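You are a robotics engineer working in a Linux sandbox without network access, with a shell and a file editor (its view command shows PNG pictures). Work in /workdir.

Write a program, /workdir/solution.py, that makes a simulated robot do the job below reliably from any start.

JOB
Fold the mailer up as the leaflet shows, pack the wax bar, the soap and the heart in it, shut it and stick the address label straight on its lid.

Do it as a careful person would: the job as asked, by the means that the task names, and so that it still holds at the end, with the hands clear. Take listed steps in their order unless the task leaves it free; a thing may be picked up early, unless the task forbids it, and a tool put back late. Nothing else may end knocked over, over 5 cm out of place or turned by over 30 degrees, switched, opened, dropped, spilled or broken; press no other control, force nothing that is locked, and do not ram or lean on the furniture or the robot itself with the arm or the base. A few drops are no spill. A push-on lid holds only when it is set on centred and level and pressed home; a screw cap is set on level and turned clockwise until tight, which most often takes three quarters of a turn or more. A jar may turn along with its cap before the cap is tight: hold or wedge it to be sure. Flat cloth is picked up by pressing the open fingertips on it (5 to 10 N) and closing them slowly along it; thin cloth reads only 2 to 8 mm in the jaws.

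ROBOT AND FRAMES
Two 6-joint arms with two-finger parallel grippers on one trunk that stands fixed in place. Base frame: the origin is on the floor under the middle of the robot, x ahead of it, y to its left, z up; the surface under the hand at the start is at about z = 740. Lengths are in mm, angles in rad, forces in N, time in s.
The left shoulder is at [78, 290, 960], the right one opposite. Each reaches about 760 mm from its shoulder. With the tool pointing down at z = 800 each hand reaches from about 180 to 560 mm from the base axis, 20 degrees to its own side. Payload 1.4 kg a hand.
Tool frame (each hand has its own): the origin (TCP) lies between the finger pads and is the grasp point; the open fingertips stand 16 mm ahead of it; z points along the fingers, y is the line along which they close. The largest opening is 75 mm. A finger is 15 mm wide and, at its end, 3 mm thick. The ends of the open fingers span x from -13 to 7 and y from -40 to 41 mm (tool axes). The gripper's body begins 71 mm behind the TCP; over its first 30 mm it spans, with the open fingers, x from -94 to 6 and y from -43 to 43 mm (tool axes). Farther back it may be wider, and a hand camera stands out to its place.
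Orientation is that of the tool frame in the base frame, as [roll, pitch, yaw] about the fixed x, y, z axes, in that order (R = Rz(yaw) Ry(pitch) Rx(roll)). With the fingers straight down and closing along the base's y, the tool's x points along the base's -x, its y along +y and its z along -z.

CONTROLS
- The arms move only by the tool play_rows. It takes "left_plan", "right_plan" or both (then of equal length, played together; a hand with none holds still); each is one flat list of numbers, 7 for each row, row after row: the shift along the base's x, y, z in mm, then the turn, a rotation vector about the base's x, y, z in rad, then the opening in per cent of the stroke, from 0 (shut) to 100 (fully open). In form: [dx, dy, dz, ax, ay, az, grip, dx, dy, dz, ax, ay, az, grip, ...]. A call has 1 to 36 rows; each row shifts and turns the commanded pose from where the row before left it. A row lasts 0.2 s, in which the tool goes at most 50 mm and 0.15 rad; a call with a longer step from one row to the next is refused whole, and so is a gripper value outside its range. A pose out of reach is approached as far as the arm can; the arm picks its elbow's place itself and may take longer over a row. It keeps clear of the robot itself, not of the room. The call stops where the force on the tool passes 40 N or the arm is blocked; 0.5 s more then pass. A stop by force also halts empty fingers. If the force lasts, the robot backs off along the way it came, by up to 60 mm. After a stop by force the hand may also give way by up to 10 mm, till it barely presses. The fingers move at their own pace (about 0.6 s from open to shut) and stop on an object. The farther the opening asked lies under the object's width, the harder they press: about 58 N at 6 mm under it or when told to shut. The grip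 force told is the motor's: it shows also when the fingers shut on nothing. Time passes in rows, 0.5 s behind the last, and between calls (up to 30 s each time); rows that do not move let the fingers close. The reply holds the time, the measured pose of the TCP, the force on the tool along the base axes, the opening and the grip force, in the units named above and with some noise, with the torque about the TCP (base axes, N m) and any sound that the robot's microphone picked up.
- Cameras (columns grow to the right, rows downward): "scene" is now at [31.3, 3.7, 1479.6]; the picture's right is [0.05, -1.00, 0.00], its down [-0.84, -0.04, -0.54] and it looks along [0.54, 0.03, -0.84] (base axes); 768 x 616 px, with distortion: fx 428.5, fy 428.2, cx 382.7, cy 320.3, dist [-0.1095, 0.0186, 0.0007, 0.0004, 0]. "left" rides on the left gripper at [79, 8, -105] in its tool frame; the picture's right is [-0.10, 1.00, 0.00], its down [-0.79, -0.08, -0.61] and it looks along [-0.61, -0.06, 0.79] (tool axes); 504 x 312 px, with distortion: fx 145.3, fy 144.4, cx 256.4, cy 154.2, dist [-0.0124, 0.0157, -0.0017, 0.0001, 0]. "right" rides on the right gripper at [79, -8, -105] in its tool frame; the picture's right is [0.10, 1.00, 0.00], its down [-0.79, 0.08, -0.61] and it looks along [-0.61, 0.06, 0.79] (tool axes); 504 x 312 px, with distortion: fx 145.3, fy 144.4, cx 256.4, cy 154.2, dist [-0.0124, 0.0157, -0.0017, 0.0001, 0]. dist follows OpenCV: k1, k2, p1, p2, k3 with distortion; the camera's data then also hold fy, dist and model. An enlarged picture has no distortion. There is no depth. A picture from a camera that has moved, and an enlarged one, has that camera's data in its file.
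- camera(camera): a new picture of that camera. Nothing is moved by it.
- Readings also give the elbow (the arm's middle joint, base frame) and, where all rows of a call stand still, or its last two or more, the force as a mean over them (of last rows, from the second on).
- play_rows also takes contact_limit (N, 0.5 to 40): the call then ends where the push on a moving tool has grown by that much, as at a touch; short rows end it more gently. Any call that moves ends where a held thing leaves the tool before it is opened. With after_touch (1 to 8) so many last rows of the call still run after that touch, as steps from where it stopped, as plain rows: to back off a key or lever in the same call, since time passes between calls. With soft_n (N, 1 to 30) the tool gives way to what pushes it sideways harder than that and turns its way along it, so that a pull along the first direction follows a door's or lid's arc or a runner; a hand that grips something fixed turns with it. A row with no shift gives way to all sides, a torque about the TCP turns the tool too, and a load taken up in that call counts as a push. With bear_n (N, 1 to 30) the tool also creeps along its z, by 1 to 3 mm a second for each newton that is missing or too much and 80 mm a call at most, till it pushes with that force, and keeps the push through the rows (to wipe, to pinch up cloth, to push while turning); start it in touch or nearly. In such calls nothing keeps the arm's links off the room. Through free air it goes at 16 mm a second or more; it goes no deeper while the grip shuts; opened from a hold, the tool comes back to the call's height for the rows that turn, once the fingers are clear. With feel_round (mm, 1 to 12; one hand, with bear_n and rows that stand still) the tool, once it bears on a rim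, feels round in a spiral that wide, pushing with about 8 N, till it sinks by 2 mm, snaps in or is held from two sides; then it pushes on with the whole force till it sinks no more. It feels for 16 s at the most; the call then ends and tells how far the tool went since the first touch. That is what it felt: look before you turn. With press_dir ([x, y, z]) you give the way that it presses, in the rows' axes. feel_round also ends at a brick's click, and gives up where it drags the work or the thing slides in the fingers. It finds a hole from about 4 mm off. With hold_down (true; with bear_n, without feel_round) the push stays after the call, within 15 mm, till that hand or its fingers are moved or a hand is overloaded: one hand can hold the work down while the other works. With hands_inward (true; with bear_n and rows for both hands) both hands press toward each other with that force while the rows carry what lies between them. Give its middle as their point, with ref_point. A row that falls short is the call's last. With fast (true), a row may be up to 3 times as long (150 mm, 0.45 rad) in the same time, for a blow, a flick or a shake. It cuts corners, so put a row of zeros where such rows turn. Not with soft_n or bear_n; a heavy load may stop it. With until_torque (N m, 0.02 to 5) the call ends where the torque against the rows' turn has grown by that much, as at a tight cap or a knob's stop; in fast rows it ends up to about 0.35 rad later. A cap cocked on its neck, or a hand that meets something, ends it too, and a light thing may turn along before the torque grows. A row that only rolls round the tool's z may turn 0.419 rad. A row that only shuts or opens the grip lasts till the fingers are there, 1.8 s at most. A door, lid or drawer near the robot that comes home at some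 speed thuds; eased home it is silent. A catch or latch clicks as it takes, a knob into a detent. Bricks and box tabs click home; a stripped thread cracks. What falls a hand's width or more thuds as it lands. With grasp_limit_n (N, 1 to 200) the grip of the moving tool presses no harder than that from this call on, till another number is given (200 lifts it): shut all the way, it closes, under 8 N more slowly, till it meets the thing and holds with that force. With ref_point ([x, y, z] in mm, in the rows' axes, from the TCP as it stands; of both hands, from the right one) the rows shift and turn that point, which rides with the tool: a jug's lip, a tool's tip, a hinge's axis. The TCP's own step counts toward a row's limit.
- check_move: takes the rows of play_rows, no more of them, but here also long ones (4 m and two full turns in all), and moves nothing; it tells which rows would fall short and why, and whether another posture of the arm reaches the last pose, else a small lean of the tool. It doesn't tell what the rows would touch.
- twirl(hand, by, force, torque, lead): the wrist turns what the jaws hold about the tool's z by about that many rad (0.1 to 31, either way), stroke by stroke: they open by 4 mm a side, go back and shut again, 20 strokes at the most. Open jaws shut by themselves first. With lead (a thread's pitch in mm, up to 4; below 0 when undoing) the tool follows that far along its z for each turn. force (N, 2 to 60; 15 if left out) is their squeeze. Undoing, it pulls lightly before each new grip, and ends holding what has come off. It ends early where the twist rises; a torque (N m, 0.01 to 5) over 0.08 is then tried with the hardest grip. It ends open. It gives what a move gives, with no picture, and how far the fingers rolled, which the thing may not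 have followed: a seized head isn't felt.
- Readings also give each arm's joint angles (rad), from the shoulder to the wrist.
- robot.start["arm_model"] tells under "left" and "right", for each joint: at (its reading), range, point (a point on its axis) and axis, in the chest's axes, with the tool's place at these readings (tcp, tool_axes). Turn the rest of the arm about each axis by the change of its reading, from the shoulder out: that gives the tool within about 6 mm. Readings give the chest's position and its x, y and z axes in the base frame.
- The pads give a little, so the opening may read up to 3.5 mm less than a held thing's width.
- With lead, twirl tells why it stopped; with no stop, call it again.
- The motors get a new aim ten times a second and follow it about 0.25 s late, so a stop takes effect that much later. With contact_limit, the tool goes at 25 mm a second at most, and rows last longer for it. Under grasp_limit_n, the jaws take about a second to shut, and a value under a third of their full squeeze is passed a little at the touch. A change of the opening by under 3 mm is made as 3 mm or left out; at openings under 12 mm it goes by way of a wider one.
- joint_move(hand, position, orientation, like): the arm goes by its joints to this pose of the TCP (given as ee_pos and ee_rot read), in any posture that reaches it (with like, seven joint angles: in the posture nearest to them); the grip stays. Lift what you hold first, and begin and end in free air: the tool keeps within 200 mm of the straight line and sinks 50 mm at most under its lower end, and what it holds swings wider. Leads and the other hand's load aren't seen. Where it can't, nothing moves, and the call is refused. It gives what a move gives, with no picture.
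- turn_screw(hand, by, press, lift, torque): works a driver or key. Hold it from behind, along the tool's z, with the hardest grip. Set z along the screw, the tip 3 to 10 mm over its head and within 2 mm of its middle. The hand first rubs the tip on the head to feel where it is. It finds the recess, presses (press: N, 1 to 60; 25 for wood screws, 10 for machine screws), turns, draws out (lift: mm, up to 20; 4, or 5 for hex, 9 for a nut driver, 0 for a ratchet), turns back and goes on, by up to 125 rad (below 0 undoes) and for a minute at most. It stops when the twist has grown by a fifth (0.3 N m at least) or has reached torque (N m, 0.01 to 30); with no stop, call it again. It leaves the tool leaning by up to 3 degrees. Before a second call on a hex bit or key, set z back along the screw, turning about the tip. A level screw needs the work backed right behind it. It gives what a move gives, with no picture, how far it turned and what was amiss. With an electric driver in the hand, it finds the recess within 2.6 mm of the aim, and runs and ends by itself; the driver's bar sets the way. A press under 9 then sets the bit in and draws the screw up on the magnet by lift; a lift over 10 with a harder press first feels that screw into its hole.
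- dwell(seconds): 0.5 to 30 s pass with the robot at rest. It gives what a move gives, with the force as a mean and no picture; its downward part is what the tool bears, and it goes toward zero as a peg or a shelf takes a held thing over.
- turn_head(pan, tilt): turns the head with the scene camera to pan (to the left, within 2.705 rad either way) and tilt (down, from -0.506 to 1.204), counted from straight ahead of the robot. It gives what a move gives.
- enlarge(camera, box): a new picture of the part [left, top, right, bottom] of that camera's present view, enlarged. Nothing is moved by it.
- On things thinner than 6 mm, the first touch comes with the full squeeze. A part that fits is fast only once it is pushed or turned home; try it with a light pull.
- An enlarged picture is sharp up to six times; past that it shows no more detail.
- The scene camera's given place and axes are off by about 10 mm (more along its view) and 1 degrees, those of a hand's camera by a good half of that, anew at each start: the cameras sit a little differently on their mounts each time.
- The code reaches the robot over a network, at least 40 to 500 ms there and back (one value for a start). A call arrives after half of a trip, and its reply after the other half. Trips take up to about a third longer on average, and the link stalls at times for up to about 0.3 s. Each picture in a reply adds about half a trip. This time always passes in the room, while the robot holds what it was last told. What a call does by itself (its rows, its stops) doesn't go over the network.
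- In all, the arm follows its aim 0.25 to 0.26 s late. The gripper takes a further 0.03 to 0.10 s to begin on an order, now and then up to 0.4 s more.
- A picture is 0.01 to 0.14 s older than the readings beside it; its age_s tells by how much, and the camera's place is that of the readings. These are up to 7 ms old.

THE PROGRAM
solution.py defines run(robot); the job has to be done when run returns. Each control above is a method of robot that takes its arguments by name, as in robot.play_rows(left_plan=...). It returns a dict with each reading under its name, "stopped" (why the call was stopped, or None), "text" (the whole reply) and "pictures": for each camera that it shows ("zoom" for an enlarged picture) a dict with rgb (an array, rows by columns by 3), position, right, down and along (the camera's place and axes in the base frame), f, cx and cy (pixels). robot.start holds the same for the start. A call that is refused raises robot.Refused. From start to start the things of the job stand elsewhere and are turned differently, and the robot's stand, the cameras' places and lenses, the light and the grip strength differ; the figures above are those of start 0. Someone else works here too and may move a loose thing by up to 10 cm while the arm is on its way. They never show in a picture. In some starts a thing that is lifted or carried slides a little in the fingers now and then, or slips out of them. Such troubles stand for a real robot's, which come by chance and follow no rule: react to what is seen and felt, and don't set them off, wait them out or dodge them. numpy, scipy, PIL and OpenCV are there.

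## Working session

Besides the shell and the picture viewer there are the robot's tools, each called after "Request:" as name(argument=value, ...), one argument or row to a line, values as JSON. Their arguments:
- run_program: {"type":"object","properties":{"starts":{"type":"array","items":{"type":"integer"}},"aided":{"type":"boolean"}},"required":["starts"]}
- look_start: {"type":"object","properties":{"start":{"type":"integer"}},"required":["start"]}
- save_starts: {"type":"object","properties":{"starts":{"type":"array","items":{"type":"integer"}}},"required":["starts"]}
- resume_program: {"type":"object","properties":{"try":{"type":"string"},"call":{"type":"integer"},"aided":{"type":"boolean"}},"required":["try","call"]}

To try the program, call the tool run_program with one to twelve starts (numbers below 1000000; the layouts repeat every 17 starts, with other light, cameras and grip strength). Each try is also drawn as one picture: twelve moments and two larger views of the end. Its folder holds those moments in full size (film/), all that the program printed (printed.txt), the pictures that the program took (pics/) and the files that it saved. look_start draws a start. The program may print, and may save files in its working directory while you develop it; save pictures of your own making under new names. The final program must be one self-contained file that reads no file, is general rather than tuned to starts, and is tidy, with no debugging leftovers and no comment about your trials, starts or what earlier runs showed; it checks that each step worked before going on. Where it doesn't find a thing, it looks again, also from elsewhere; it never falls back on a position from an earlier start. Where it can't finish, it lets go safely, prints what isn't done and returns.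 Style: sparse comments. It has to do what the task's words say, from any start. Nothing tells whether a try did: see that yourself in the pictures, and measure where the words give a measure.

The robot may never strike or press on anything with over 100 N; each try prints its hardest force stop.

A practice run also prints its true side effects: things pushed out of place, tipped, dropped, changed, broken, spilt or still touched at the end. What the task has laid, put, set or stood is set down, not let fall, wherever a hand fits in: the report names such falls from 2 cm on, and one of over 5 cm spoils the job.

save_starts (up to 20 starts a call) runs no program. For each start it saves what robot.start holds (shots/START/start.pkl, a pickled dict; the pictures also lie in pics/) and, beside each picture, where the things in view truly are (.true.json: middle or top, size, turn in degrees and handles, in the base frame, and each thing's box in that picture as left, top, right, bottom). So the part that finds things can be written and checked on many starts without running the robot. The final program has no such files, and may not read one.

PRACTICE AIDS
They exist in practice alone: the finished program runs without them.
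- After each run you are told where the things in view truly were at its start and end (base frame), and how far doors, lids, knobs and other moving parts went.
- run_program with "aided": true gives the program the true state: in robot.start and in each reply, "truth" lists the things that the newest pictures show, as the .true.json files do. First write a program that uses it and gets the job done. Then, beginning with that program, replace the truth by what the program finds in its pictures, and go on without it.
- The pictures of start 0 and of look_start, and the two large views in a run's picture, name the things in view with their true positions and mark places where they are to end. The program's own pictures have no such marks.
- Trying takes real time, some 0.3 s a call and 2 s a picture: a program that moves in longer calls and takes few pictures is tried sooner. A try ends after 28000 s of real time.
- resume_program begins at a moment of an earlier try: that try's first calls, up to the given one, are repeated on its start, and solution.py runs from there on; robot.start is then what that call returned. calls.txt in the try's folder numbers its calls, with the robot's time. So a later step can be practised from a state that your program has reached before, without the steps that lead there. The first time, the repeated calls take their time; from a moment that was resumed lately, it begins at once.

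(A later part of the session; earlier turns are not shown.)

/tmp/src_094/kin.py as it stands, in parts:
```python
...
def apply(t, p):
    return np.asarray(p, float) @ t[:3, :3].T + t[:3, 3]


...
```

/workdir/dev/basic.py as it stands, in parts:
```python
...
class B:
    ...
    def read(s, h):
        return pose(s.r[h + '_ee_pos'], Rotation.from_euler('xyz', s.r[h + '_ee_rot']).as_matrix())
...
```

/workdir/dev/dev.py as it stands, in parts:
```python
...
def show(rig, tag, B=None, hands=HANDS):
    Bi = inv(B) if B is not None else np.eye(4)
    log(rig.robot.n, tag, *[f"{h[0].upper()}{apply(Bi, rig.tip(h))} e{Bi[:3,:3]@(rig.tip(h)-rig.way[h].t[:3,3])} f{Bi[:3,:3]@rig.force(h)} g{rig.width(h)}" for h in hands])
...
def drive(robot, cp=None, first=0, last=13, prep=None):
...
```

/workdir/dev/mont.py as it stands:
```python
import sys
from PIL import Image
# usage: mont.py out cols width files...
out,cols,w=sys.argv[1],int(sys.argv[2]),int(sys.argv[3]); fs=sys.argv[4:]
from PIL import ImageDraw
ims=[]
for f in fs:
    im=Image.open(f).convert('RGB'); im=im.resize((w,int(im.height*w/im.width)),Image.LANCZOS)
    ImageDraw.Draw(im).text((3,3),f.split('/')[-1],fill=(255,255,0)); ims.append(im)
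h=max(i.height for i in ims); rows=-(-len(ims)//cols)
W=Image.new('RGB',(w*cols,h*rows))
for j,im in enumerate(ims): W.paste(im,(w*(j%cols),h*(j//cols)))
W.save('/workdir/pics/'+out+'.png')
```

```bash
cd /workdir && P=runs/095_start134/pics && ls $P/*.png | tail -22 | tr '\n' ' '; python3 dev/mont.py a 4 480 $P/533_zoom.png $P/534_zoom.png $P/535_zoom.png $P/537_zoom.png $P/543_zoom.png $P/551_zoom.png $P/552_zoom.png $P/554_zoom.png $P/565_zoom.png $P/567_zoom.png $P/568_zoom.png $P/570_zoom.png $P/582_zoom.png $P/584_zoom.png $P/585_zoom.png $P/587_zoom.png; sed -n 455,486p runs/095_start134/calls.txt
```

```text
runs/095_start134/pics/524_zoom.png runs/095_start134/pics/526_zoom.png runs/095_start134/pics/533_zoom.png runs/095_start134/pics/534_zoom.png runs/095_start134/pics/535_zoom.png runs/095_start134/pics/537_zoom.png runs/095_start134/pics/543_zoom.png runs/095_start134/pics/551_zoom.png runs/095_start134/pics/552_zoom.png runs/095_start134/pics/554_zoom.png runs/095_start134/pics/565_zoom.png runs/095_start134/pics/567_zoom.png runs/095_start134/pics/568_zoom.png runs/095_start134/pics/570_zoom.png runs/095_start134/pics/582_zoom.png runs/095_start134/pics/584_zoom.png runs/095_start134/pics/585_zoom.png runs/095_start134/pics/587_zoom.png runs/095_start134/pics/598_zoom.png runs/095_start134/pics/600_zoom.png runs/095_start134/pics/601_zoom.png runs/095_start134/pics/604_zoom.png 455 1084.9 s play_rows
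456 1086.0 s play_rows
457 1087.1 s play_rows
458 1089.8 s play_rows
459 1091.5 s play_rows
460 1094.7 s play_rows
461 1095.1 s enlarge
462 1102.2 s play_rows
463 1104.3 s play_rows
464 1106.0 s play_rows
465 1107.5 s play_rows
466 1111.8 s play_rows
467 1114.9 s play_rows
468 1115.3 s enlarge
469 1116.8 s enlarge
470 1120.0 s play_rows
471 1120.4 s enlarge
472 1125.5 s play_rows
473 1127.4 s play_rows
474 1130.9 s play_rows
475 1133.2 s play_rows
476 1137.3 s play_rows
477 1140.3 s play_rows
478 1140.7 s enlarge
479 1142.4 s enlarge
480 1143.0 s enlarge
481 1146.2 s play_rows
482 1146.6 s enlarge
483 1149.3 s play_rows
484 1150.4 s play_rows
485 1153.3 s play_rows
486 1155.0 s play_rows
```

View /workdir/pics/a.png

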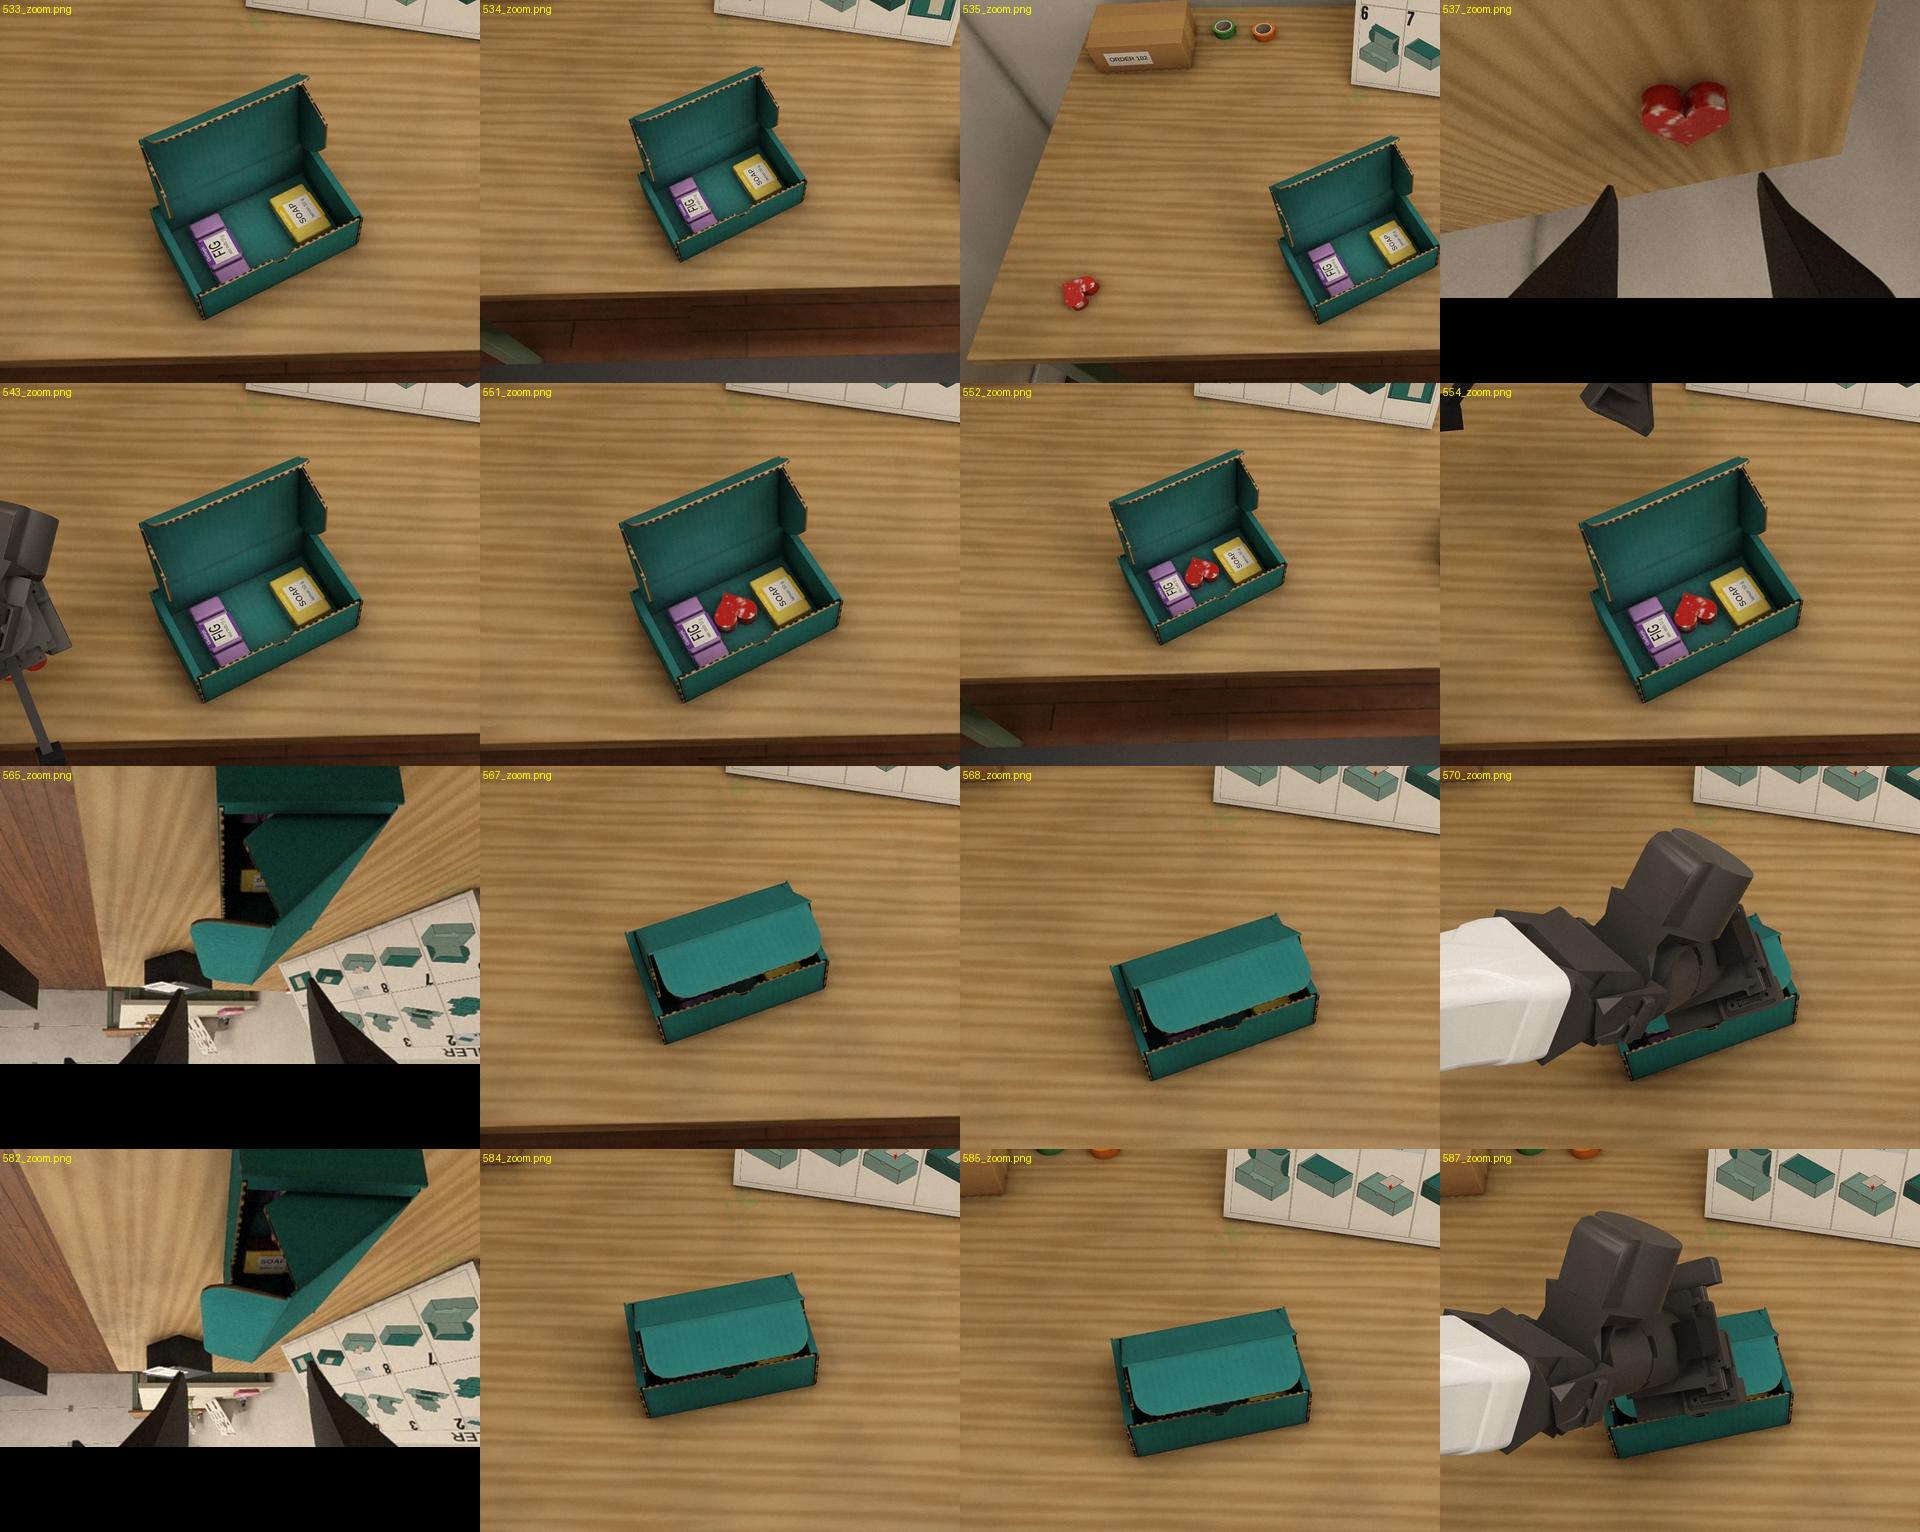

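```bash
cd /workdir && python3 - <<'E'
import cv2,glob,numpy as np
P='runs/095_start134/pics/'
ims=[cv2.imread(P+f'{n}_zoom.png') for n in (554,568,585)]
print(ims[0].shape)
def last(run):
    import re
    fs=sorted(glob.glob(f'runs/095_start{run}/pics/*_zoom.png'))
    return fs
out=[]
for im in ims:
    h,w=im.shape[:2]
    c=im[int(h*.15):int(h*.75),int(w*.5):int(w*.85)]
    c=cv2.resize(c,None,fx=2.3,fy=2.3,interpolation=cv2.INTER_CUBIC)
    out.append(np.clip((c/255.)**0.7*255,0,255).astype(np.uint8))
cv2.imwrite('pics/a.png',np.hstack(out))
E
ls runs/095_start134/pics/*.png | sed -n 60,125p | xargs -n1 basename | tr '\n' ' '
```

```text
(614, 768, 3)
338_zoom.png 340_zoom.png 349_zoom.png 351_zoom.png 356_zoom.png 379_zoom.png 397_zoom.png 401_zoom.png 403_zoom.png 413_zoom.png 415_zoom.png 421_zoom.png 430_zoom.png 433_zoom.png 456_zoom.png 458_zoom.png 463_zoom.png 486_zoom.png 487_zoom.png 488_zoom.png 490_zoom.png 497_zoom.png 504_zoom.png 505_zoom.png 506_zoom.png 508_zoom.png 515_zoom.png 523_zoom.png 524_zoom.png 526_zoom.png 533_zoom.png 534_zoom.png 535_zoom.png 537_zoom.png 543_zoom.png 551_zoom.png 552_zoom.png 554_zoom.png 565_zoom.png 567_zoom.png 568_zoom.png 570_zoom.png 582_zoom.png 584_zoom.png 585_zoom.png 587_zoom.png 598_zoom.png 600_zoom.png 601_zoom.png 604_zoom.png 
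```

View /workdir/pics/a.png

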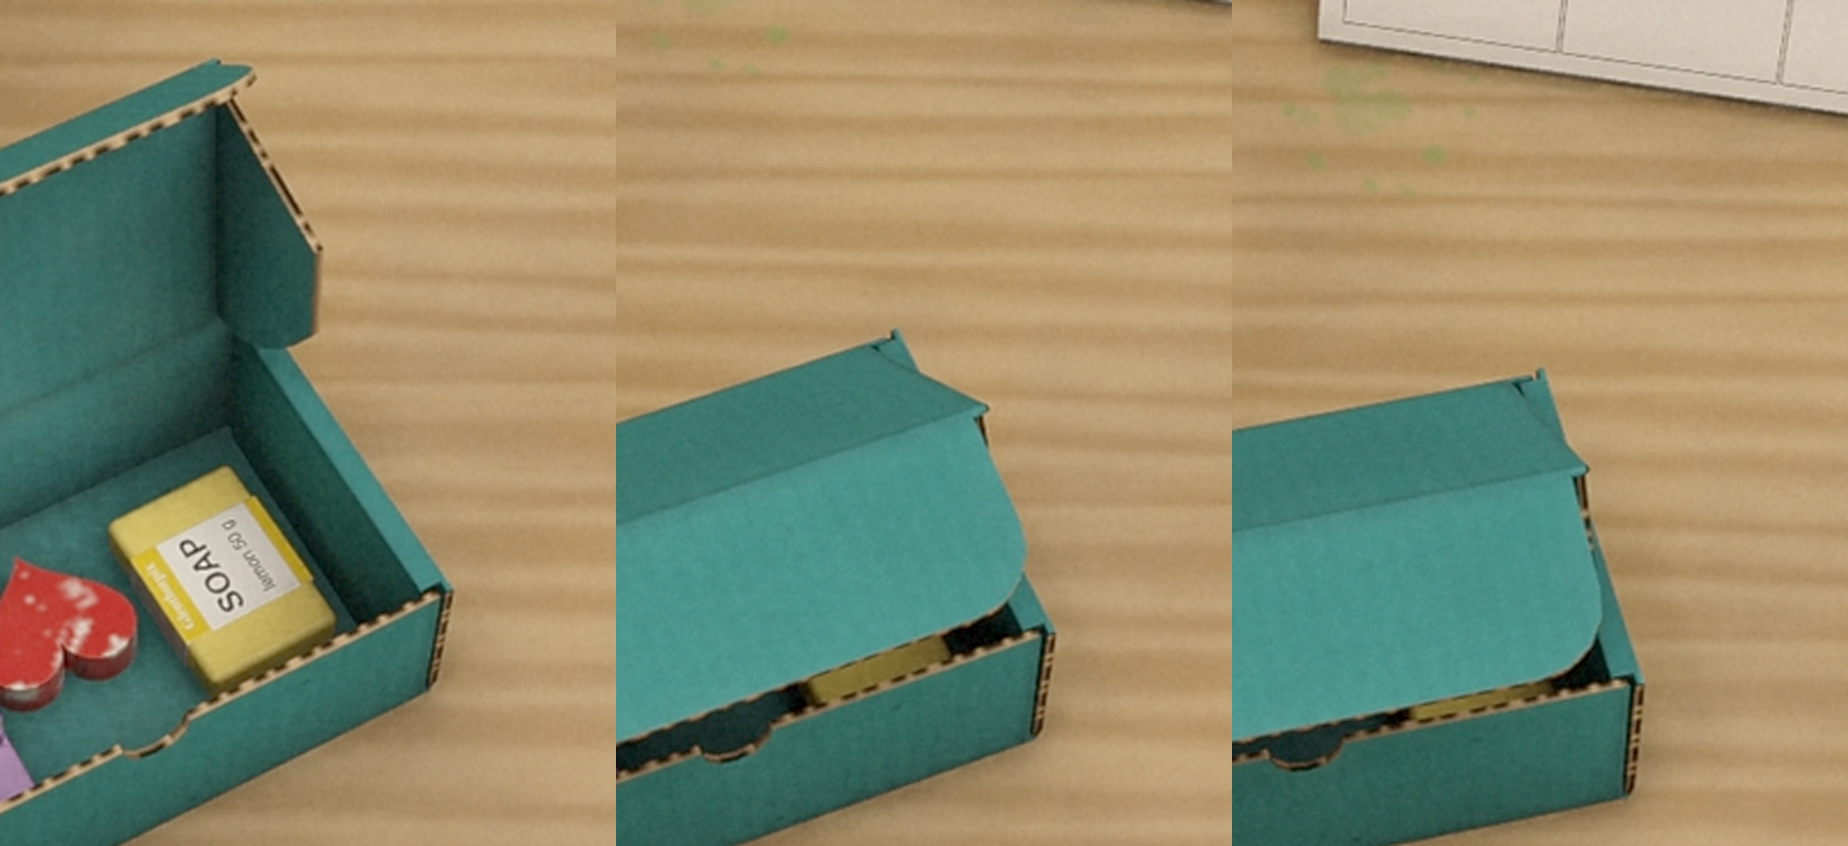

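```bash
cd /workdir; cat dev/b.sh; cat dev/shadow.py; cat dev/dev.py; cat src/shut.py | sed -n 48,110p
```

```text
#!/bin/bash
cd /workdir; cat $(cat dev/order.txt) dev/dev.py "$@" > solution.py; python3 -m py_compile solution.py
def snap(rig,p,rad=200,tag=''): pass
def hsnap(rig,h,box=None): pass
def Q(b,tag,p=None,hands=None): show(b.rig,tag,b.mailer.place,hands or [b.worker])
def V(b,tag,pic=True): Q(b,tag)
def LS(b,place,tag,hand=True): show(b.rig,tag,place,[R])
def run(robot): drive(robot)

import os, sys, time, pickle, traceback
np.set_printoptions(precision=1, suppress=True, linewidth=200)
LOG = open('log.txt', 'w')
def log(*a):
    print(*[round(float(v), 2) if isinstance(v, (float, np.floating)) else v for v in a], file=LOG, flush=True)

class Spy:
    def __init__(s, robot, n=0):
        s._r = robot; s.n = n; s.truth = robot.start.get('truth'); s.start = robot.start; s.Refused = robot.Refused; s.t = 0
    def __getattr__(s, k):
        f = getattr(s._r, k)
        def g(**kw):
            s.n += 1
            r = f(**kw)
            if r.get('truth'): s.truth = r['truth']
            s.t = r.get('time_s', s.t)
            if r.get('stopped'): log('   STOP', s.n, r['stopped'][:150])
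            if k != 'play_rows' and 'heard' in r['text']: log('   HEARD', s.n, k, [l for l in r['text'].split('\n') if 'heard' in l])
            if k == 'play_rows':
                for l in r['text'].split('\n'):
                    if not l.startswith(('time_s', 'left_', 'right_', 'chest', 'head pan', 'left joints', 'right joints', 'stopped', 'stops so far')): log('   TEXT', s.n, l[:170])
            return r
        return g

def _pack(o):
    if isinstance(o, Spy): return ('@robot',)
    if type(o) is globals().get(type(o).__name__) and type(o).__module__ == __name__ and hasattr(o, '__dict__'):
        return ('@obj', type(o).__name__, {k: _pack(v) for k, v in o.__dict__.items()})
    if isinstance(o, dict): return {k: _pack(v) for k, v in o.items() if k not in ('pictures',)}
    if isinstance(o, list): return [_pack(v) for v in o]
    return o
def _unpack(o, robot):
    if isinstance(o, tuple) and len(o) and isinstance(o[0], str) and o[0] == '@robot': return robot
    if isinstance(o, tuple) and len(o) and isinstance(o[0], str) and o[0] == '@obj':
        x = object.__new__(globals()[o[1]]); x.__dict__.update({k: _unpack(v, robot) for k, v in o[2].items()}); return x
    if isinstance(o, dict): return {k: _unpack(v, robot) for k, v in o.items()}
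    if isinstance(o, list): return [_unpack(v, robot) for v in o]
    return o
def checkpoint(name, state, spy):
    log('CHECKPOINT', name, 'call', spy.n, 't', spy.t, 'cpu', round(time.process_time()))
    pickle.dump((spy.n, _pack(state)), open(f'cp_{name}.pkl', 'wb'))
def restore(path, robot):
    n, st = pickle.load(open('/workdir/runs/' + path, 'rb')); spy = Spy(robot, n)
    return _unpack(st, spy), spy
_last = {}
def angles(spy):
    now = {t['name'].replace('mailer ', '').replace('left ', 'L').replace('right ', 'R').replace(' wall', '').replace(' ear', 'E').replace('wall ',''): round(t['now']) for t in spy.truth or [] if 'now' in t}
    now |= {'@': (*[round(c) for c in t['centre']], round(t['yaw']), t['tilt']) for t in spy.truth or [] if t['name'] == 'mailer'}
    out = ' '.join(f'{k}={v}' for k, v in now.items() if (v != _last.get(k) if k == '@' else abs(v - _last.get(k, 0)) > 1))
    _last.update({k: v for k, v in now.items() if k == '@' or abs(v - _last.get(k, 0)) > 1})
    return [out]
def show(rig, tag, B=None, hands=HANDS):
    Bi = inv(B) if B is not None else np.eye(4)
    log(rig.robot.n, tag, *[f"{h[0].upper()}{apply(Bi, rig.tip(h))} e{Bi[:3,:3]@(rig.tip(h)-rig.way[h].t[:3,3])} f{Bi[:3,:3]@rig.force(h)} g{rig.width(h)}" for h in hands])
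def brief(m):
    return f"[{m.place[0,3]:.1f} {m.place[1,3]:.1f} {yaw_of(m.place):.1f}] "+' '.join(f"{k.replace('left ','L').replace('right ','R').replace(' ear','E')}={v:.1f}" for k,v in m.angle.items() if abs(v)>0.05)
_k = [0]
def snap(rig, p, rad=200, tag=''):
    v = rig.close_up(np.asarray(p, float), rad); log(rig.robot.n, '  snap', _k[0], tag, *angles(rig.robot)); cv2.imwrite(f's{_k[0]:02d}.jpg', v.rgb[..., ::-1]); _k[0] += 1
    return v
def hsnap(rig, h, box=None):
    v = rig.hand_view(h, box); log(rig.robot.n, '  hsnap', _k[0], *angles(rig.robot)); cv2.imwrite(f's{_k[0]:02d}.jpg', v.rgb[..., ::-1]); _k[0] += 1
    return v
def overlay(view, m, hidden=None):
    im = view.rgb.copy()
    e = Edges(view, m, PANELS, np.zeros((view.h, view.w), np.float32) if hidden is None else hidden)
    if hidden is not None: im[hidden > .5] //= 2
    for p, ev in zip(e.uv, e.evidence()): cv2.circle(im, tuple(np.int32(p * 8)), 12, (255, 255, 0) if ev > .5 else (255, 0, 255), -1, cv2.LINE_AA, 3)
    return im
def keep(im):
    cv2.imwrite(f's{_k[0]:02d}.jpg', im[..., ::-1]); _k[0] += 1
def S(b, tag, p=(0, 20, 50), rad=230):
    show(b.rig, tag, b.mailer.place); snap(b.rig, apply(b.mailer.place, p), rad)
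def recentre(b):
    rig=b.rig; d=np.append(np.mean([a.x[6:8] for a in rig.arm.values()],0),0)
    for h,a in rig.arm.items(): a.x[6:9]-=d; rig.way[h]=Way(shifted(rig.way[h].t,-d),rig.way[h].gap,rig.way[h].force)
    rig.scene.pose=shifted(rig.scene.pose,-d); rig.scene_fix=inv(rig.scene.given)@rig.scene.pose; b.mailer.place=shifted(b.mailer.place,-d)
def P(b,tag):
    out=[]
    for p in ((0,70,50),(0,-62,40),(95*b.side,0,60)): b.rig.close_up(apply(b.mailer.place,p),25); out+=angles(b.rig.robot)
    show(b.rig,tag+' '+' '.join(out),b.mailer.place)
DEEP=False
def Q(b,tag,p=None,hands=None):
    b.rig.close_up(apply(b.mailer.place,(92*b.side,0,50) if p is None else p),25)
    show(b.rig,tag+' '+angles(b.rig.robot)[0],b.mailer.place,hands or [b.worker])
def resync(b):
    rig=b.rig; rig.reply=rig.robot.start; rig.clicked=False
    for h in HANDS:
        t=rig.sent[h]; off=np.linalg.norm(rig.reading(h)[:3,3]-t[:3,3])
        rig.ask('joint_move',hand=h,position=[float(v) for v in t[:3,3]],orientation=[float(v) for v in Rotation.from_matrix(t[:3,:3]).as_euler('xyz')])
        log('resync',h,off,np.linalg.norm(rig.reading(h)[:3,3]-t[:3,3]))
    b.look()
def LS(b,place,tag,hand=True):
    snap(b.rig,b.rig.tip(R)+(20,0,0),110); show(b.rig,tag+' '+str([(t['centre'],t['yaw'],t['tilt'],t['foot_top_z']) for t in b.rig.robot.truth or [] if t['name']=='address label']),place,[R])
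    if hand: hsnap(b.rig,R,[150,90,360,220])
def parked(b):
    rig=b.rig; rig.reply=rig.robot.start
    for h in HANDS: rig.rest(h,0)
    resync(b)
SHUT={'lid':91,'tuck':88,'back':90,'front':90,'left wing':89,'right wing':89}
def drive(robot, cp=None, first=0, last=13, prep=None):
    if cp: 
        (b,),robot=restore(cp,robot); b.tries=0
        if prep: prep(b)
        else: resync(b)
    else:
        pass
        robot=Spy(robot); b=survey(Rig(robot)); checkpoint('survey',[b],robot)
    for i,(name,*step) in list(enumerate(STEPS))[first:last+1]:
        try:
            log('====',i,name); carry_out(b,*step); checkpoint(str(i),[b],robot)
        except Exception as e:
            log('FAILED',traceback.format_exc()[-700:])
            break
def V(b,tag,pic=True):
    if pic: snap(b.rig,apply(b.mailer.place,(0,0,110)),150); hsnap(b.rig,b.worker,[130,40,380,195])
    else: b.rig.close_up(apply(b.mailer.place,(0,-40,110)),60)
    show(b.rig,tag+' '+angles(b.rig.robot)[0],b.mailer.place,[b.worker])

EXTRA=[0]; _low={}
def low_room(rig,h,t):
    q,room=rig.arm[h].joints(t)
    if room<0.06 and room<_low.get((rig.robot.n,h),1)-0.03: _low[rig.robot.n,h]=room; log('  LOWROOM',rig.robot.n+1,h,room,np.degrees(q).round())
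    b.fold(hand, [at(a, curve(a, {45: 1.5, 75: 2.6, 100: 1.9})) for a in (*range(50, most - 7, 15), most) if a > now]); S(b, 'wing', (0, 20, 130))
    rig.move({hand: [at(a) for a in (most - 12, 120, 95)] + [backed(at(80).t, 30, 10)]}, 14); Q(b, 'rest', (87 * b.side, 30, 130))
    b.mailer.angle[b.name("wing")] = 90


def lead_lid(b):
    """Wedges the corner of lid and tuck between the fingers and leads it down, the tuck behind the front wall."""
    rig, hand = b.rig, b.worker

    def corner(lid, tuck, across=0.0, along=0.0, gap=None):
        """The front finger on the tuck, pushing across and along the lid, and the rear one on the lid or a gap away."""
        def tips(angle):
            angles = {"lid": lid, "tuck": angle}
            return b.on("lid", (10, 210.9, 0), angles)[0], b.on("tuck", (10, 278.9, 0), angles)[0]

        rear, front = tips(max(tuck, 112))
        span, normal = rear - front, b.on("lid", Z, {"lid": lid})[1]
        gap = gap or np.linalg.norm(span)
        force, slope = across * normal + along * np.cross(X, normal), math.degrees(math.atan2(span[2], span[1]))
        way = b.way(tips(tuck)[1] + gap / 2 * unit(span), (33, 0, 0), force, gap)
        way.t = pose(way.t[:3, 3], turn(b.mailer.place[:3, 0], slope) @ way.t[:3, :3])
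        return way

    lid = b.mailer.angle["lid"]
    b.approach(hand, Way(backed(corner(lid, 22, gap=66).t, 10, 10), 66))
    rig.move({hand: [corner(lid, 35, gap=66), corner(lid + 1, 60, 0.5, 1.5, 66), corner(lid + 3, 85, 0, 3, 64), corner(lid + 4, 106, 0, 4, 58)]}, 8); V(b, 'pushed', False)
    rig.move({hand: [corner(lid + 4, 112, 0, 4)] * 3 + [corner(lid + 4, 121, 0, 3)] * 5}, grasp_limit_n=25); V(b, 'wedged', False)
    rig.move({hand: [corner(a, 121, 2.2, curve(a, {20: 3.0, 60: 1.5})) for a in np.linspace(lid + 4, 68, 7)[1:]]}, 6); V(b, 'led', False)


def press_lid(b):
    """Presses the lid with the rear finger while the front one clears the front wall. Tells whether it went home."""
    rig, hand = b.rig, b.worker

    def pressing(lid, force, gap=62):
        return b.push("lid", {"lid": lid}, (10, 205, 0), (22, -25, 0), force, gap=gap, off=(0, -gap / 2, 0))

    if b.parked(hand):
        b.approach(hand, pressing(45, 0))
    else:
        rig.move({hand: pressing(70, 2.5, 42)}, 6); V(b, 'swung', False)
    rig.move({hand: [pressing(a, f) for a, f in ((71, 2.5), (72, 2.5), (80, 3.5), (90, 4))]}, 6); V(b, 'down', False)
    for f in (8, 14):
        rig.move({hand: Way(force=-f * Z)}); Q(b, 'f', (0, -50, 60))
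    rig.ask("dwell", seconds=3)
    height = rig.tip(hand)[2] - TABLE
    b.leave(hand); Q(b, 'off', (0, -50, 60))
    return height < 60
```

```bash
cd /workdir && ls runs/094_start113 | head -60 | tr '\n' ' '; grep -n -A28 'shutting the lid' runs/094_start113/log.txt | cut -c1-260 | head -60; cat dev/m.sh
```

```text
calls.txt cp_0.pkl cp_1.pkl cp_10.pkl cp_11.pkl cp_12.pkl cp_13.pkl cp_2.pkl cp_3.pkl cp_4.pkl cp_5.pkl cp_6.pkl cp_7.pkl cp_8.pkl cp_9.pkl cp_survey.pkl film film.png log.txt pics printed.txt s00.jpg s01.jpg s02.jpg s03.jpg s04.jpg s05.jpg s06.jpg s07.jpg s08.jpg s09.jpg s10.jpg s11.jpg s12.jpg s13.jpg s14.jpg s15.jpg s16.jpg s17.jpg s18.jpg s19.jpg s20.jpg s21.jpg s22.jpg s23.jpg s24.jpg s25.jpg s26.jpg s27.jpg s28.jpg s29.jpg s30.jpg s31.jpg s32.jpg s33.jpg s34.jpg s35.jpg s36.jpg s37.jpg s38.jpg 248:==== 11 shutting the lid
249-  search 0.55 0.55 [416.1 46.4 -60.4] fro
250-look 0.55 [416.0 46.4 -60.4] front=88.9 back=89.7 lid=-1.2 tuck=48.0 LfrontE=90.0 LbackE=90.0 Lwing=88.9 Louter=89.0 Ltop=86.7 Linner=86.7 RfrontE=90.0 RbackE=90.0 Rwing=87.6 Router=89.2 Rtop=95.5 Rinner=95.2 
251-532 pushed L[-10.1  30.9 162.7] e[ -0.1 -11.4   2.3] f[-0.2  1.9 -4.8] g57.6
252-533 wedged L[-10.8  26.3 159.6] e[ -0.8 -11.4   4.5] f[ 1.   2.3 -5.2] g38.6
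253-534 led L[-10.1 -32.   81.2] e[-0.1  0.1 -1.6] f[-0.7 -0.2 -1.6] g38.7
254-535 swung L[ -6.7 -38.5  85.1] e[ 1.6 -1.4 -0.7] f[-0.5 -0.8 -1.7] g41.9
255-536 down L[-10.2 -50.6  52.3] e[-2.7  1.1 -1.1] f[-0.4 -0.4 -3.3] g62.1
256-537 f L[ -9.5 -50.8  51.8] e[-2.1  0.9 -1.6] f[-0.5 -0.4 -7. ] g62.3
257-538 f L[ -8.9 -51.8  51.5] e[-1.4 -0.  -1.9] f[ -0.7  -0.5 -13. ] g62.5
258-540 off L[-15.2 -58.1 129.2] e[1.1 2.1 1. ] f[-0.4 -0.4  0.4] g62.0
259-go left 8 0.0
260-  search 0.42 0.42 [421.2 49.2 -60.2] fro
261-look 0.42 [421.2 49.2 -60.2] front=88.9 back=89.7 lid=90.5 tuck=89.0 LfrontE=90.0 LbackE=90.0 Lwing=88.9 Louter=89.0 Ltop=86.7 Linner=86.7 RfrontE=90.0 RbackE=90.0 Rwing=87.6 Router=89.2 Rtop=95.5 Rinner=95.2 @=(425, 46, 741, -62, 0)
262-lid 86.16
263-CHECKPOINT 11 call 544 t 1199.3 cpu 83
264-==== 12 sticking the label on
265-label [ 359.2 -443.9  816.5] -77.05 0.99
266-(0, 1) 25.0
267-label [ 357.4 -446.7  817.5] -77.48 1.0
268-554 up R[  0.2 -26.6  91.1] e[-0.8 -0.9  1.1] f[ 0.1  1.4 -1.1] g0.3
269-go right 2 0.0
270-  search 0.37 0.37 [420.9 48.3 -60.1] fro
271-look 0.37 [420.9 48.3 -60.1] front=88.9 back=89.7 lid=90.5 tuck=89.0 LfrontE=90.0 LbackE=90.0 Lwing=88.9 Louter=89.0 Ltop=86.7 Linner=86.7 RfrontE=90.0 RbackE=90.0 Rwing=87.6 Router=89.2 Rtop=95.5 Rinner=95.2 lid=91 tuck flap=88 Rlid wing=89
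272-in hand 1.0 [-2.4 -1.1 -0.3] [-4.9 -0.1  0.7]
273-in hand 1.0 [ 1.1 -0.6 -0.3] [-5.   0.1 -0.1]
274-563 lying R[ -0.2 -31.4   7.6] e[-1.1 -0.5  1.9] f[-0.8  1.7 -1.4] g0.3
275-567 off R[ -1.  -80.8  42.4] e[-1.9 -2.8  1.4] f[-1.3  4.5 -3.3] g14.2
276-go right 3 0.0
#!/bin/bash
# compact logs of the last n runs (or given dirs); optional grep pattern in $G
cd /workdir; if [[ $1 =~ ^[0-9]{1,2}$ ]]; then ds=$(ls -d runs/* | tail -$1); else ds=$(ls -d runs/$1*); fi
for d in $ds; do echo "## $d"; sed -E "s/ [LR]?(front|back|frontE|backE|outer|top|inner)=(89|90)(\.[0-9])?\b//g; s/'//g; s/np.float64//g; s/array//g; s/  +/ /g" $d/log.txt | grep -E "${G:-.}" | cut -c1-${W:-170}; done
```

```bash
cd /workdir && python3 - <<'E'
import re,glob,numpy as np
for f in sorted(glob.glob('runs/08[4589]_*/log.txt')+glob.glob('runs/094_*/log.txt')):
    s=open(f).read()
    if '==== 11' not in s: continue
    s=s.split('==== 11')[1].split('====')[0]
    looks=re.findall(r'^look [\d.]+ \[([-\d. ]+)\](.*)',s,re.M)
    if len(looks)<2: continue
    a,b=[np.array(l[0].split(),float) for l in looks[:2]]
    c,sn=np.cos(np.radians(a[2])),np.sin(np.radians(a[2]))
    d=b[:2]-a[:2]; d=(c*d[0]+sn*d[1],-sn*d[0]+c*d[1])
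    def g(tag):
        m=re.search(tag+r' L\[(.*?)\] e\[(.*?)\] f\[(.*?)\] g([\d.]+)',s)
        return ' '.join(f'{float(v):5.0f}' for v in m[2].split()[1:])+' f'+' '.join(f'{float(v):4.1f}' for v in m[3].split()[1:]) if m else '-'
    w=re.search(r'lid=([-\d.]+).*Lwing=([\d.]+).*Rwing=([\d.]+)',looks[0][1])
    print(f[5:-8].replace('_start','_').ljust(9),f'd {d[0]:4.0f} {d[1]:4.0f} {b[2]-a[2]:4.0f}',w.groups() if w else '','|W',g('wedged'),'|L',g('led'),'|S',g('swung'))
E
```

```text
084_56    d   -0   -1    0 ('-0.9', '88.6', '87.9') |W   -11     3 f 2.0 -4.7 |L    -4    -3 f 3.0 -2.6 |S -
084_61    d   -1   -2    0 ('-0.3', '87.1', '88.0') |W    -7     3 f 1.3 -4.8 |L    -3    -5 f 2.2 -1.7 |S -
084_63    d    1    1    0 ('-2.8', '88.2', '87.2') |W   -11     4 f 1.9 -5.1 |L    -3    -2 f 2.4 -2.5 |S -
084_64    d    1    3   -0 ('-1.5', '90.0', '88.1') |W   -10     4 f 1.4 -4.5 |L    -2    -5 f 0.4 -0.9 |S -
084_65    d    0    1    0 ('-0.2', '88.9', '88.6') |W   -10     3 f 1.8 -4.0 |L    -5    -5 f 1.9 -1.5 |S -
084_66    d   -3   -7    2 ('-1.1', '87.4', '87.0') |W    -8     1 f 1.3 -4.4 |L     1    -5 f-0.2 -1.9 |S -
084_67    d   -1    0   -0 ('-1.4', '89.6', '87.6') |W   -10     5 f 1.6 -4.3 |L    -5    -3 f 2.4 -2.1 |S -
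084_68    d   -0   -2    1 ('-1.1', '87.6', '88.3') |W   -11     2 f 1.0 -4.6 |L    -3    -0 f 4.5 -4.6 |S -
084_69    d    0   -1    0 ('-0.8', '89.8', '88.2') |W    -8     2 f 2.1 -4.1 |L     1    -4 f-2.2 -0.9 |S -
084_70    d    0   -2    0 ('-0.6', '90.3', '89.2') |W   -10     2 f 1.4 -4.0 |L    -2    -2 f 2.5 -3.0 |S -
084_71    d   -1    4   -0 ('-1.3', '87.0', '87.8') |W    -8     4 f 1.5 -4.8 |L    -3    -3 f 1.9 -1.8 |S -
085_57    d    1    5    0 ('-0.3', '87.6', '89.8') |W    -8     4 f 2.1 -5.3 |L     0    -2 f 0.7 -0.5 |S    -2    -2 f-0.0 -2.1
085_66    d    0    2    0 ('-0.9', '86.2', '87.6') |W    -9     3 f 1.4 -4.9 |L    -2    -4 f 1.8 -2.3 |S    -3    -1 f-0.1 -3.0
085_72    d    1    2    0 ('-1.8', '89.5', '86.5') |W   -10     2 f 1.7 -4.5 |L    -0    -2 f 0.8 -3.3 |S    -2    -5 f-1.6 -0.2
085_73    d   -1   -2    1 ('0.2', '88.1', '88.2') |W    -7     2 f 1.1 -4.3 |L    -2    -4 f 2.4 -2.1 |S    -3    -1 f 0.1 -2.8
085_74    d   -0    5    0 ('-0.1', '86.9', '87.6') |W   -11     3 f 2.2 -4.8 |L    -2    -2 f 2.6 -2.1 |S    -2    -1 f-0.4 -2.4
085_75    d   -0    0    0 ('-0.9', '87.4', '86.3') |W   -11     2 f 1.5 -3.9 |L    -3    -3 f 1.7 -2.7 |S    -4    -3 f-0.8 -1.3
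085_76    d    1    1    0 ('-0.9', '90.3', '87.1') |W   -10     2 f 1.5 -4.3 |L    -3    -2 f 2.8 -3.0 |S    -4    -2 f-0.3 -2.6
085_78    d   -1   -2    1 ('-0.3', '88.0', '88.0') |W    -8     0 f 1.3 -3.9 |L    -6    -8 f 0.1 -1.6 |S    -1    -2 f-1.0 -2.7
085_79    d    0    7    0 ('-1.0', '87.4', '86.8') |W   -10     4 f 2.1 -5.3 |L     0    -1 f 0.6 -1.3 |S    -1     1 f-0.1 -3.1
085_80    d   -1   -2    0 ('0.1', '90.0', '87.7') |W    -9     3 f 1.5 -4.2 |L    -3    -6 f-0.9 -1.0 |S    -3    -4 f-1.1 -0.8
085_81    d    0    2   -0 ('-0.9', '86.5', '86.5') |W   -11     2 f 1.3 -4.0 |L    -3    -6 f 1.4 -1.7 |S    -3    -2 f-0.7 -2.1
088_66    d    0    3    0 ('-1.5', '88.1', '87.4') |W    -8     6 f 1.3 -5.8 |L    -1    -2 f 1.0 -1.7 |S    -2     2 f 0.2 -3.5
088_75    d   -1   -1    0 ('-1.0', '87.7', '87.9') |W   -13    -1 f 1.6 -3.4 |L    -1    -5 f 2.1 -3.0 |S    -4    -7 f-1.3 -0.3
088_82    d   -1   -2    0 ('-1.0', '87.2', '87.6') |W   -10    -2 f 1.7 -2.9 |L    -0    -6 f-1.4 -0.6 |S    -3    -7 f-1.5  0.4
088_84    d   -1    1    0 ('-0.4', '88.4', '88.0') |W    -8     4 f 1.6 -5.4 |L    -1    -4 f 1.0 -0.4 |S    -4     0 f 0.6 -3.6
088_85    d    1    5    0 ('-1.2', '88.2', '85.7') |W   -13     5 f 1.9 -5.9 |L    -0     0 f 2.2 -2.5 |S    -1     1 f-0.4 -3.5
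088_87    d   -1   -1    1 ('-1.1', '87.7', '87.4') |W   -11    -0 f 1.6 -4.1 |L    -1    -2 f 3.0 -3.7 |S    -2    -5 f-0.9 -1.4
088_88    d    1    1    0 ('-1.6', '87.7', '85.7') |W   -10     2 f 1.4 -4.3 |L    -0    -2 f 0.7 -3.1 |S    -3    -3 f-0.9 -1.9
088_89    d   -1   -4    1 ('-1.7', '88.3', '86.7') |W   -11     1 f 1.8 -4.6 |L     1    -4 f 1.0 -1.9 |S    -2    -4 f-0.5 -1.9
088_90    d   -1    2    0 ('-1.8', '88.1', '85.0') |W   -10     3 f 1.8 -4.5 |L    -1    -2 f 0.4 -1.9 |S    -0     0 f-0.8 -2.4
088_91    d   -0    5    0 ('-1.9', '87.5', '87.3') |W   -11     4 f 1.9 -4.7 |L    -1     1 f 1.6 -3.4 |S    -1     1 f-1.0 -2.8
088_93    d   -1   -1    0 ('-0.9', '85.6', '87.5') |W   -10     4 f 1.6 -5.1 |L    -3    -3 f 2.7 -2.6 |S    -4    -2 f-0.3 -2.3
089_1009  d    0    5    0 ('-0.4', '86.9', '87.4') |W    -9     3 f 2.1 -5.2 |L     1    -1 f 0.9 -1.7 |S     0     0 f-0.5 -2.7
089_2043  d    0    3    0 ('-1.8', '89.1', '86.7') |W    -8     5 f 1.8 -5.3 |L    -0    -2 f 0.5 -1.9 |S     1    -1 f-1.1 -1.5
089_5002  d    0    1    0 ('-1.5', '88.6', '87.6') |W   -10     2 f 1.8 -4.2 |L    -2    -1 f 1.8 -3.2 |S    -4    -3 f-0.9 -1.3
089_70011 d    0    6    0 ('-1.7', '89.5', '86.2') |W   -10     4 f 1.8 -5.1 |L    -1    -3 f 0.1 -1.4 |S     1    -0 f-1.1 -1.8
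089_86    d    0    3    0 ('-1.7', '88.4', '86.7') |W   -11     3 f 1.7 -4.4 |L    -2    -2 f 1.0 -2.5 |S    -3    -3 f-1.0 -1.4
089_94    d    0    1    0 ('-0.6', '86.8', '87.1') |W    -9     1 f 1.8 -4.2 |L     0    -3 f 0.5 -2.2 |S    -2    -4 f-1.0 -1.1
089_96    d    1    1    0 ('-1.3', '89.4', '85.9') |W   -14     2 f 2.2 -4.4 |L    -4     1 f 4.4 -3.5 |S    -4    -1 f-0.2 -2.6
089_97    d   -1   -0    0 ('-2.0', '90.6', '86.6') |W   -12     3 f 2.2 -4.5 |L    -3    -2 f 2.0 -2.5 |S    -3    -3 f-0.6 -1.2
089_98    d    0    7   -0 ('-1.0', '88.6', '89.0') |W    -6     6 f 1.9 -6.2 |L    -0    -3 f 0.7 -0.2 |S     1     2 f 0.3 -3.6
089_99    d    0    3    0 ('-2.6', '87.0', '87.7') |W   -11     3 f 1.8 -5.3 |L     2    -4 f-0.7 -1.4 |S    -0    -3 f-1.3 -0.8
094_101   d   -0    0    0 ('-1.1', '88.5', '88.2') |W   -11     3 f 1.5 -4.8 |L    -4    -5 f 3.2 -2.4 |S    -5    -2 f 0.3 -3.1
094_113   d    0    6    0 ('-1.2', '88.9', '87.6') |W   -11     4 f 2.3 -5.2 |L     0    -2 f-0.2 -1.6 |S    -1    -1 f-0.8 -1.7
094_114   d   -1    0    1 ('-1.5', '88.7', '86.5') |W    -9     2 f 1.9 -4.3 |L     0    -3 f-0.5 -2.2 |S    -2    -4 f-1.4 -1.0
094_115   d   -1    0    0 ('-0.8', '87.5', '89.8') |W    -7    -0 f 1.2 -3.9 |L    -0    -6 f 1.2 -1.5 |S    -2    -5 f-0.7 -1.1
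094_116   d   -1    3    0 ('-0.6', '87.8', '88.4') |W    -8     2 f 1.6 -4.8 |L    -0    -5 f 1.1 -1.6 |S    -1    -2 f 0.0 -2.4
094_117   d   -1    0    0 ('-1.0', '86.4', '86.8') |W    -8     3 f 1.0 -4.3 |L    -3    -3 f 1.9 -2.9 |S    -3    -3 f-1.1 -1.8
094_118   d    0    2    1 ('-2.4', '89.9', '83.7') |W   -10     2 f 1.6 -4.6 |L    -2    -1 f 2.6 -3.3 |S    -2    -2 f-1.0 -2.0
094_119   d   -0   -3    0 ('-1.1', '89.7', '87.2') |W   -11     3 f 1.7 -4.3 |L    -3    -3 f 2.5 -2.1 |S    -4    -2 f-0.1 -2.7
094_120   d    0    2    0 ('-1.2', '88.4', '87.8') |W   -13     3 f 1.6 -4.7 |L    -5    -2 f 4.5 -3.2 |S    -5    -0 f 0.3 -3.7
094_121   d   -1   -5    1 ('-1.6', '86.9', '86.1') |W   -12     1 f 1.7 -4.3 |L    -2    -2 f 1.6 -2.9 |S    -4    -5 f-0.6 -1.6
094_122   d   -1    1    0 ('-1.0', '87.2', '86.3') |W    -8     4 f 1.6 -5.1 |L     1    -3 f-0.3 -1.9 |S    -3    -2 f-0.5 -2.1
094_66    d   -1    3   -0 ('-0.7', '87.8', '87.5') |W    -8     6 f 1.7 -5.5 |L    -2    -3 f 1.6 -0.3 |S    -2     1 f 0.7 -3.9
```

```bash
cd /workdir && cat > dev/e95.py <<'E'
_snap,_hsnap=snap,hsnap
def snap(rig,p,rad=200,tag=''): pass
def hsnap(rig,h,box=None): pass
def Q(b,tag,p=None,hands=None): show(b.rig,tag,b.mailer.place,hands or [b.worker])
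def V(b,tag,pic=True):
    _snap(b.rig,apply(b.mailer.place,(0,0,90)),170,tag); _hsnap(b.rig,b.worker,[130,40,380,195]); Q(b,tag)
def LS(b,place,tag,hand=True): show(b.rig,tag,place,[R])
def run(robot): drive(robot)
E
grep -n 'V(b' src/*.py | cut -c1-60; dev/b.sh dev/e95.py
```

```text
src/shut.py:73:    rig.move({hand: [corner(lid, 35, gap=66),
src/shut.py:74:    rig.move({hand: [corner(lid + 4, 112, 0, 
src/shut.py:75:    rig.move({hand: [corner(a, 121, 2.2, curv
src/shut.py:88:        rig.move({hand: pressing(70, 2.5, 42)
src/shut.py:89:    rig.move({hand: [pressing(a, f) for a, f 
```

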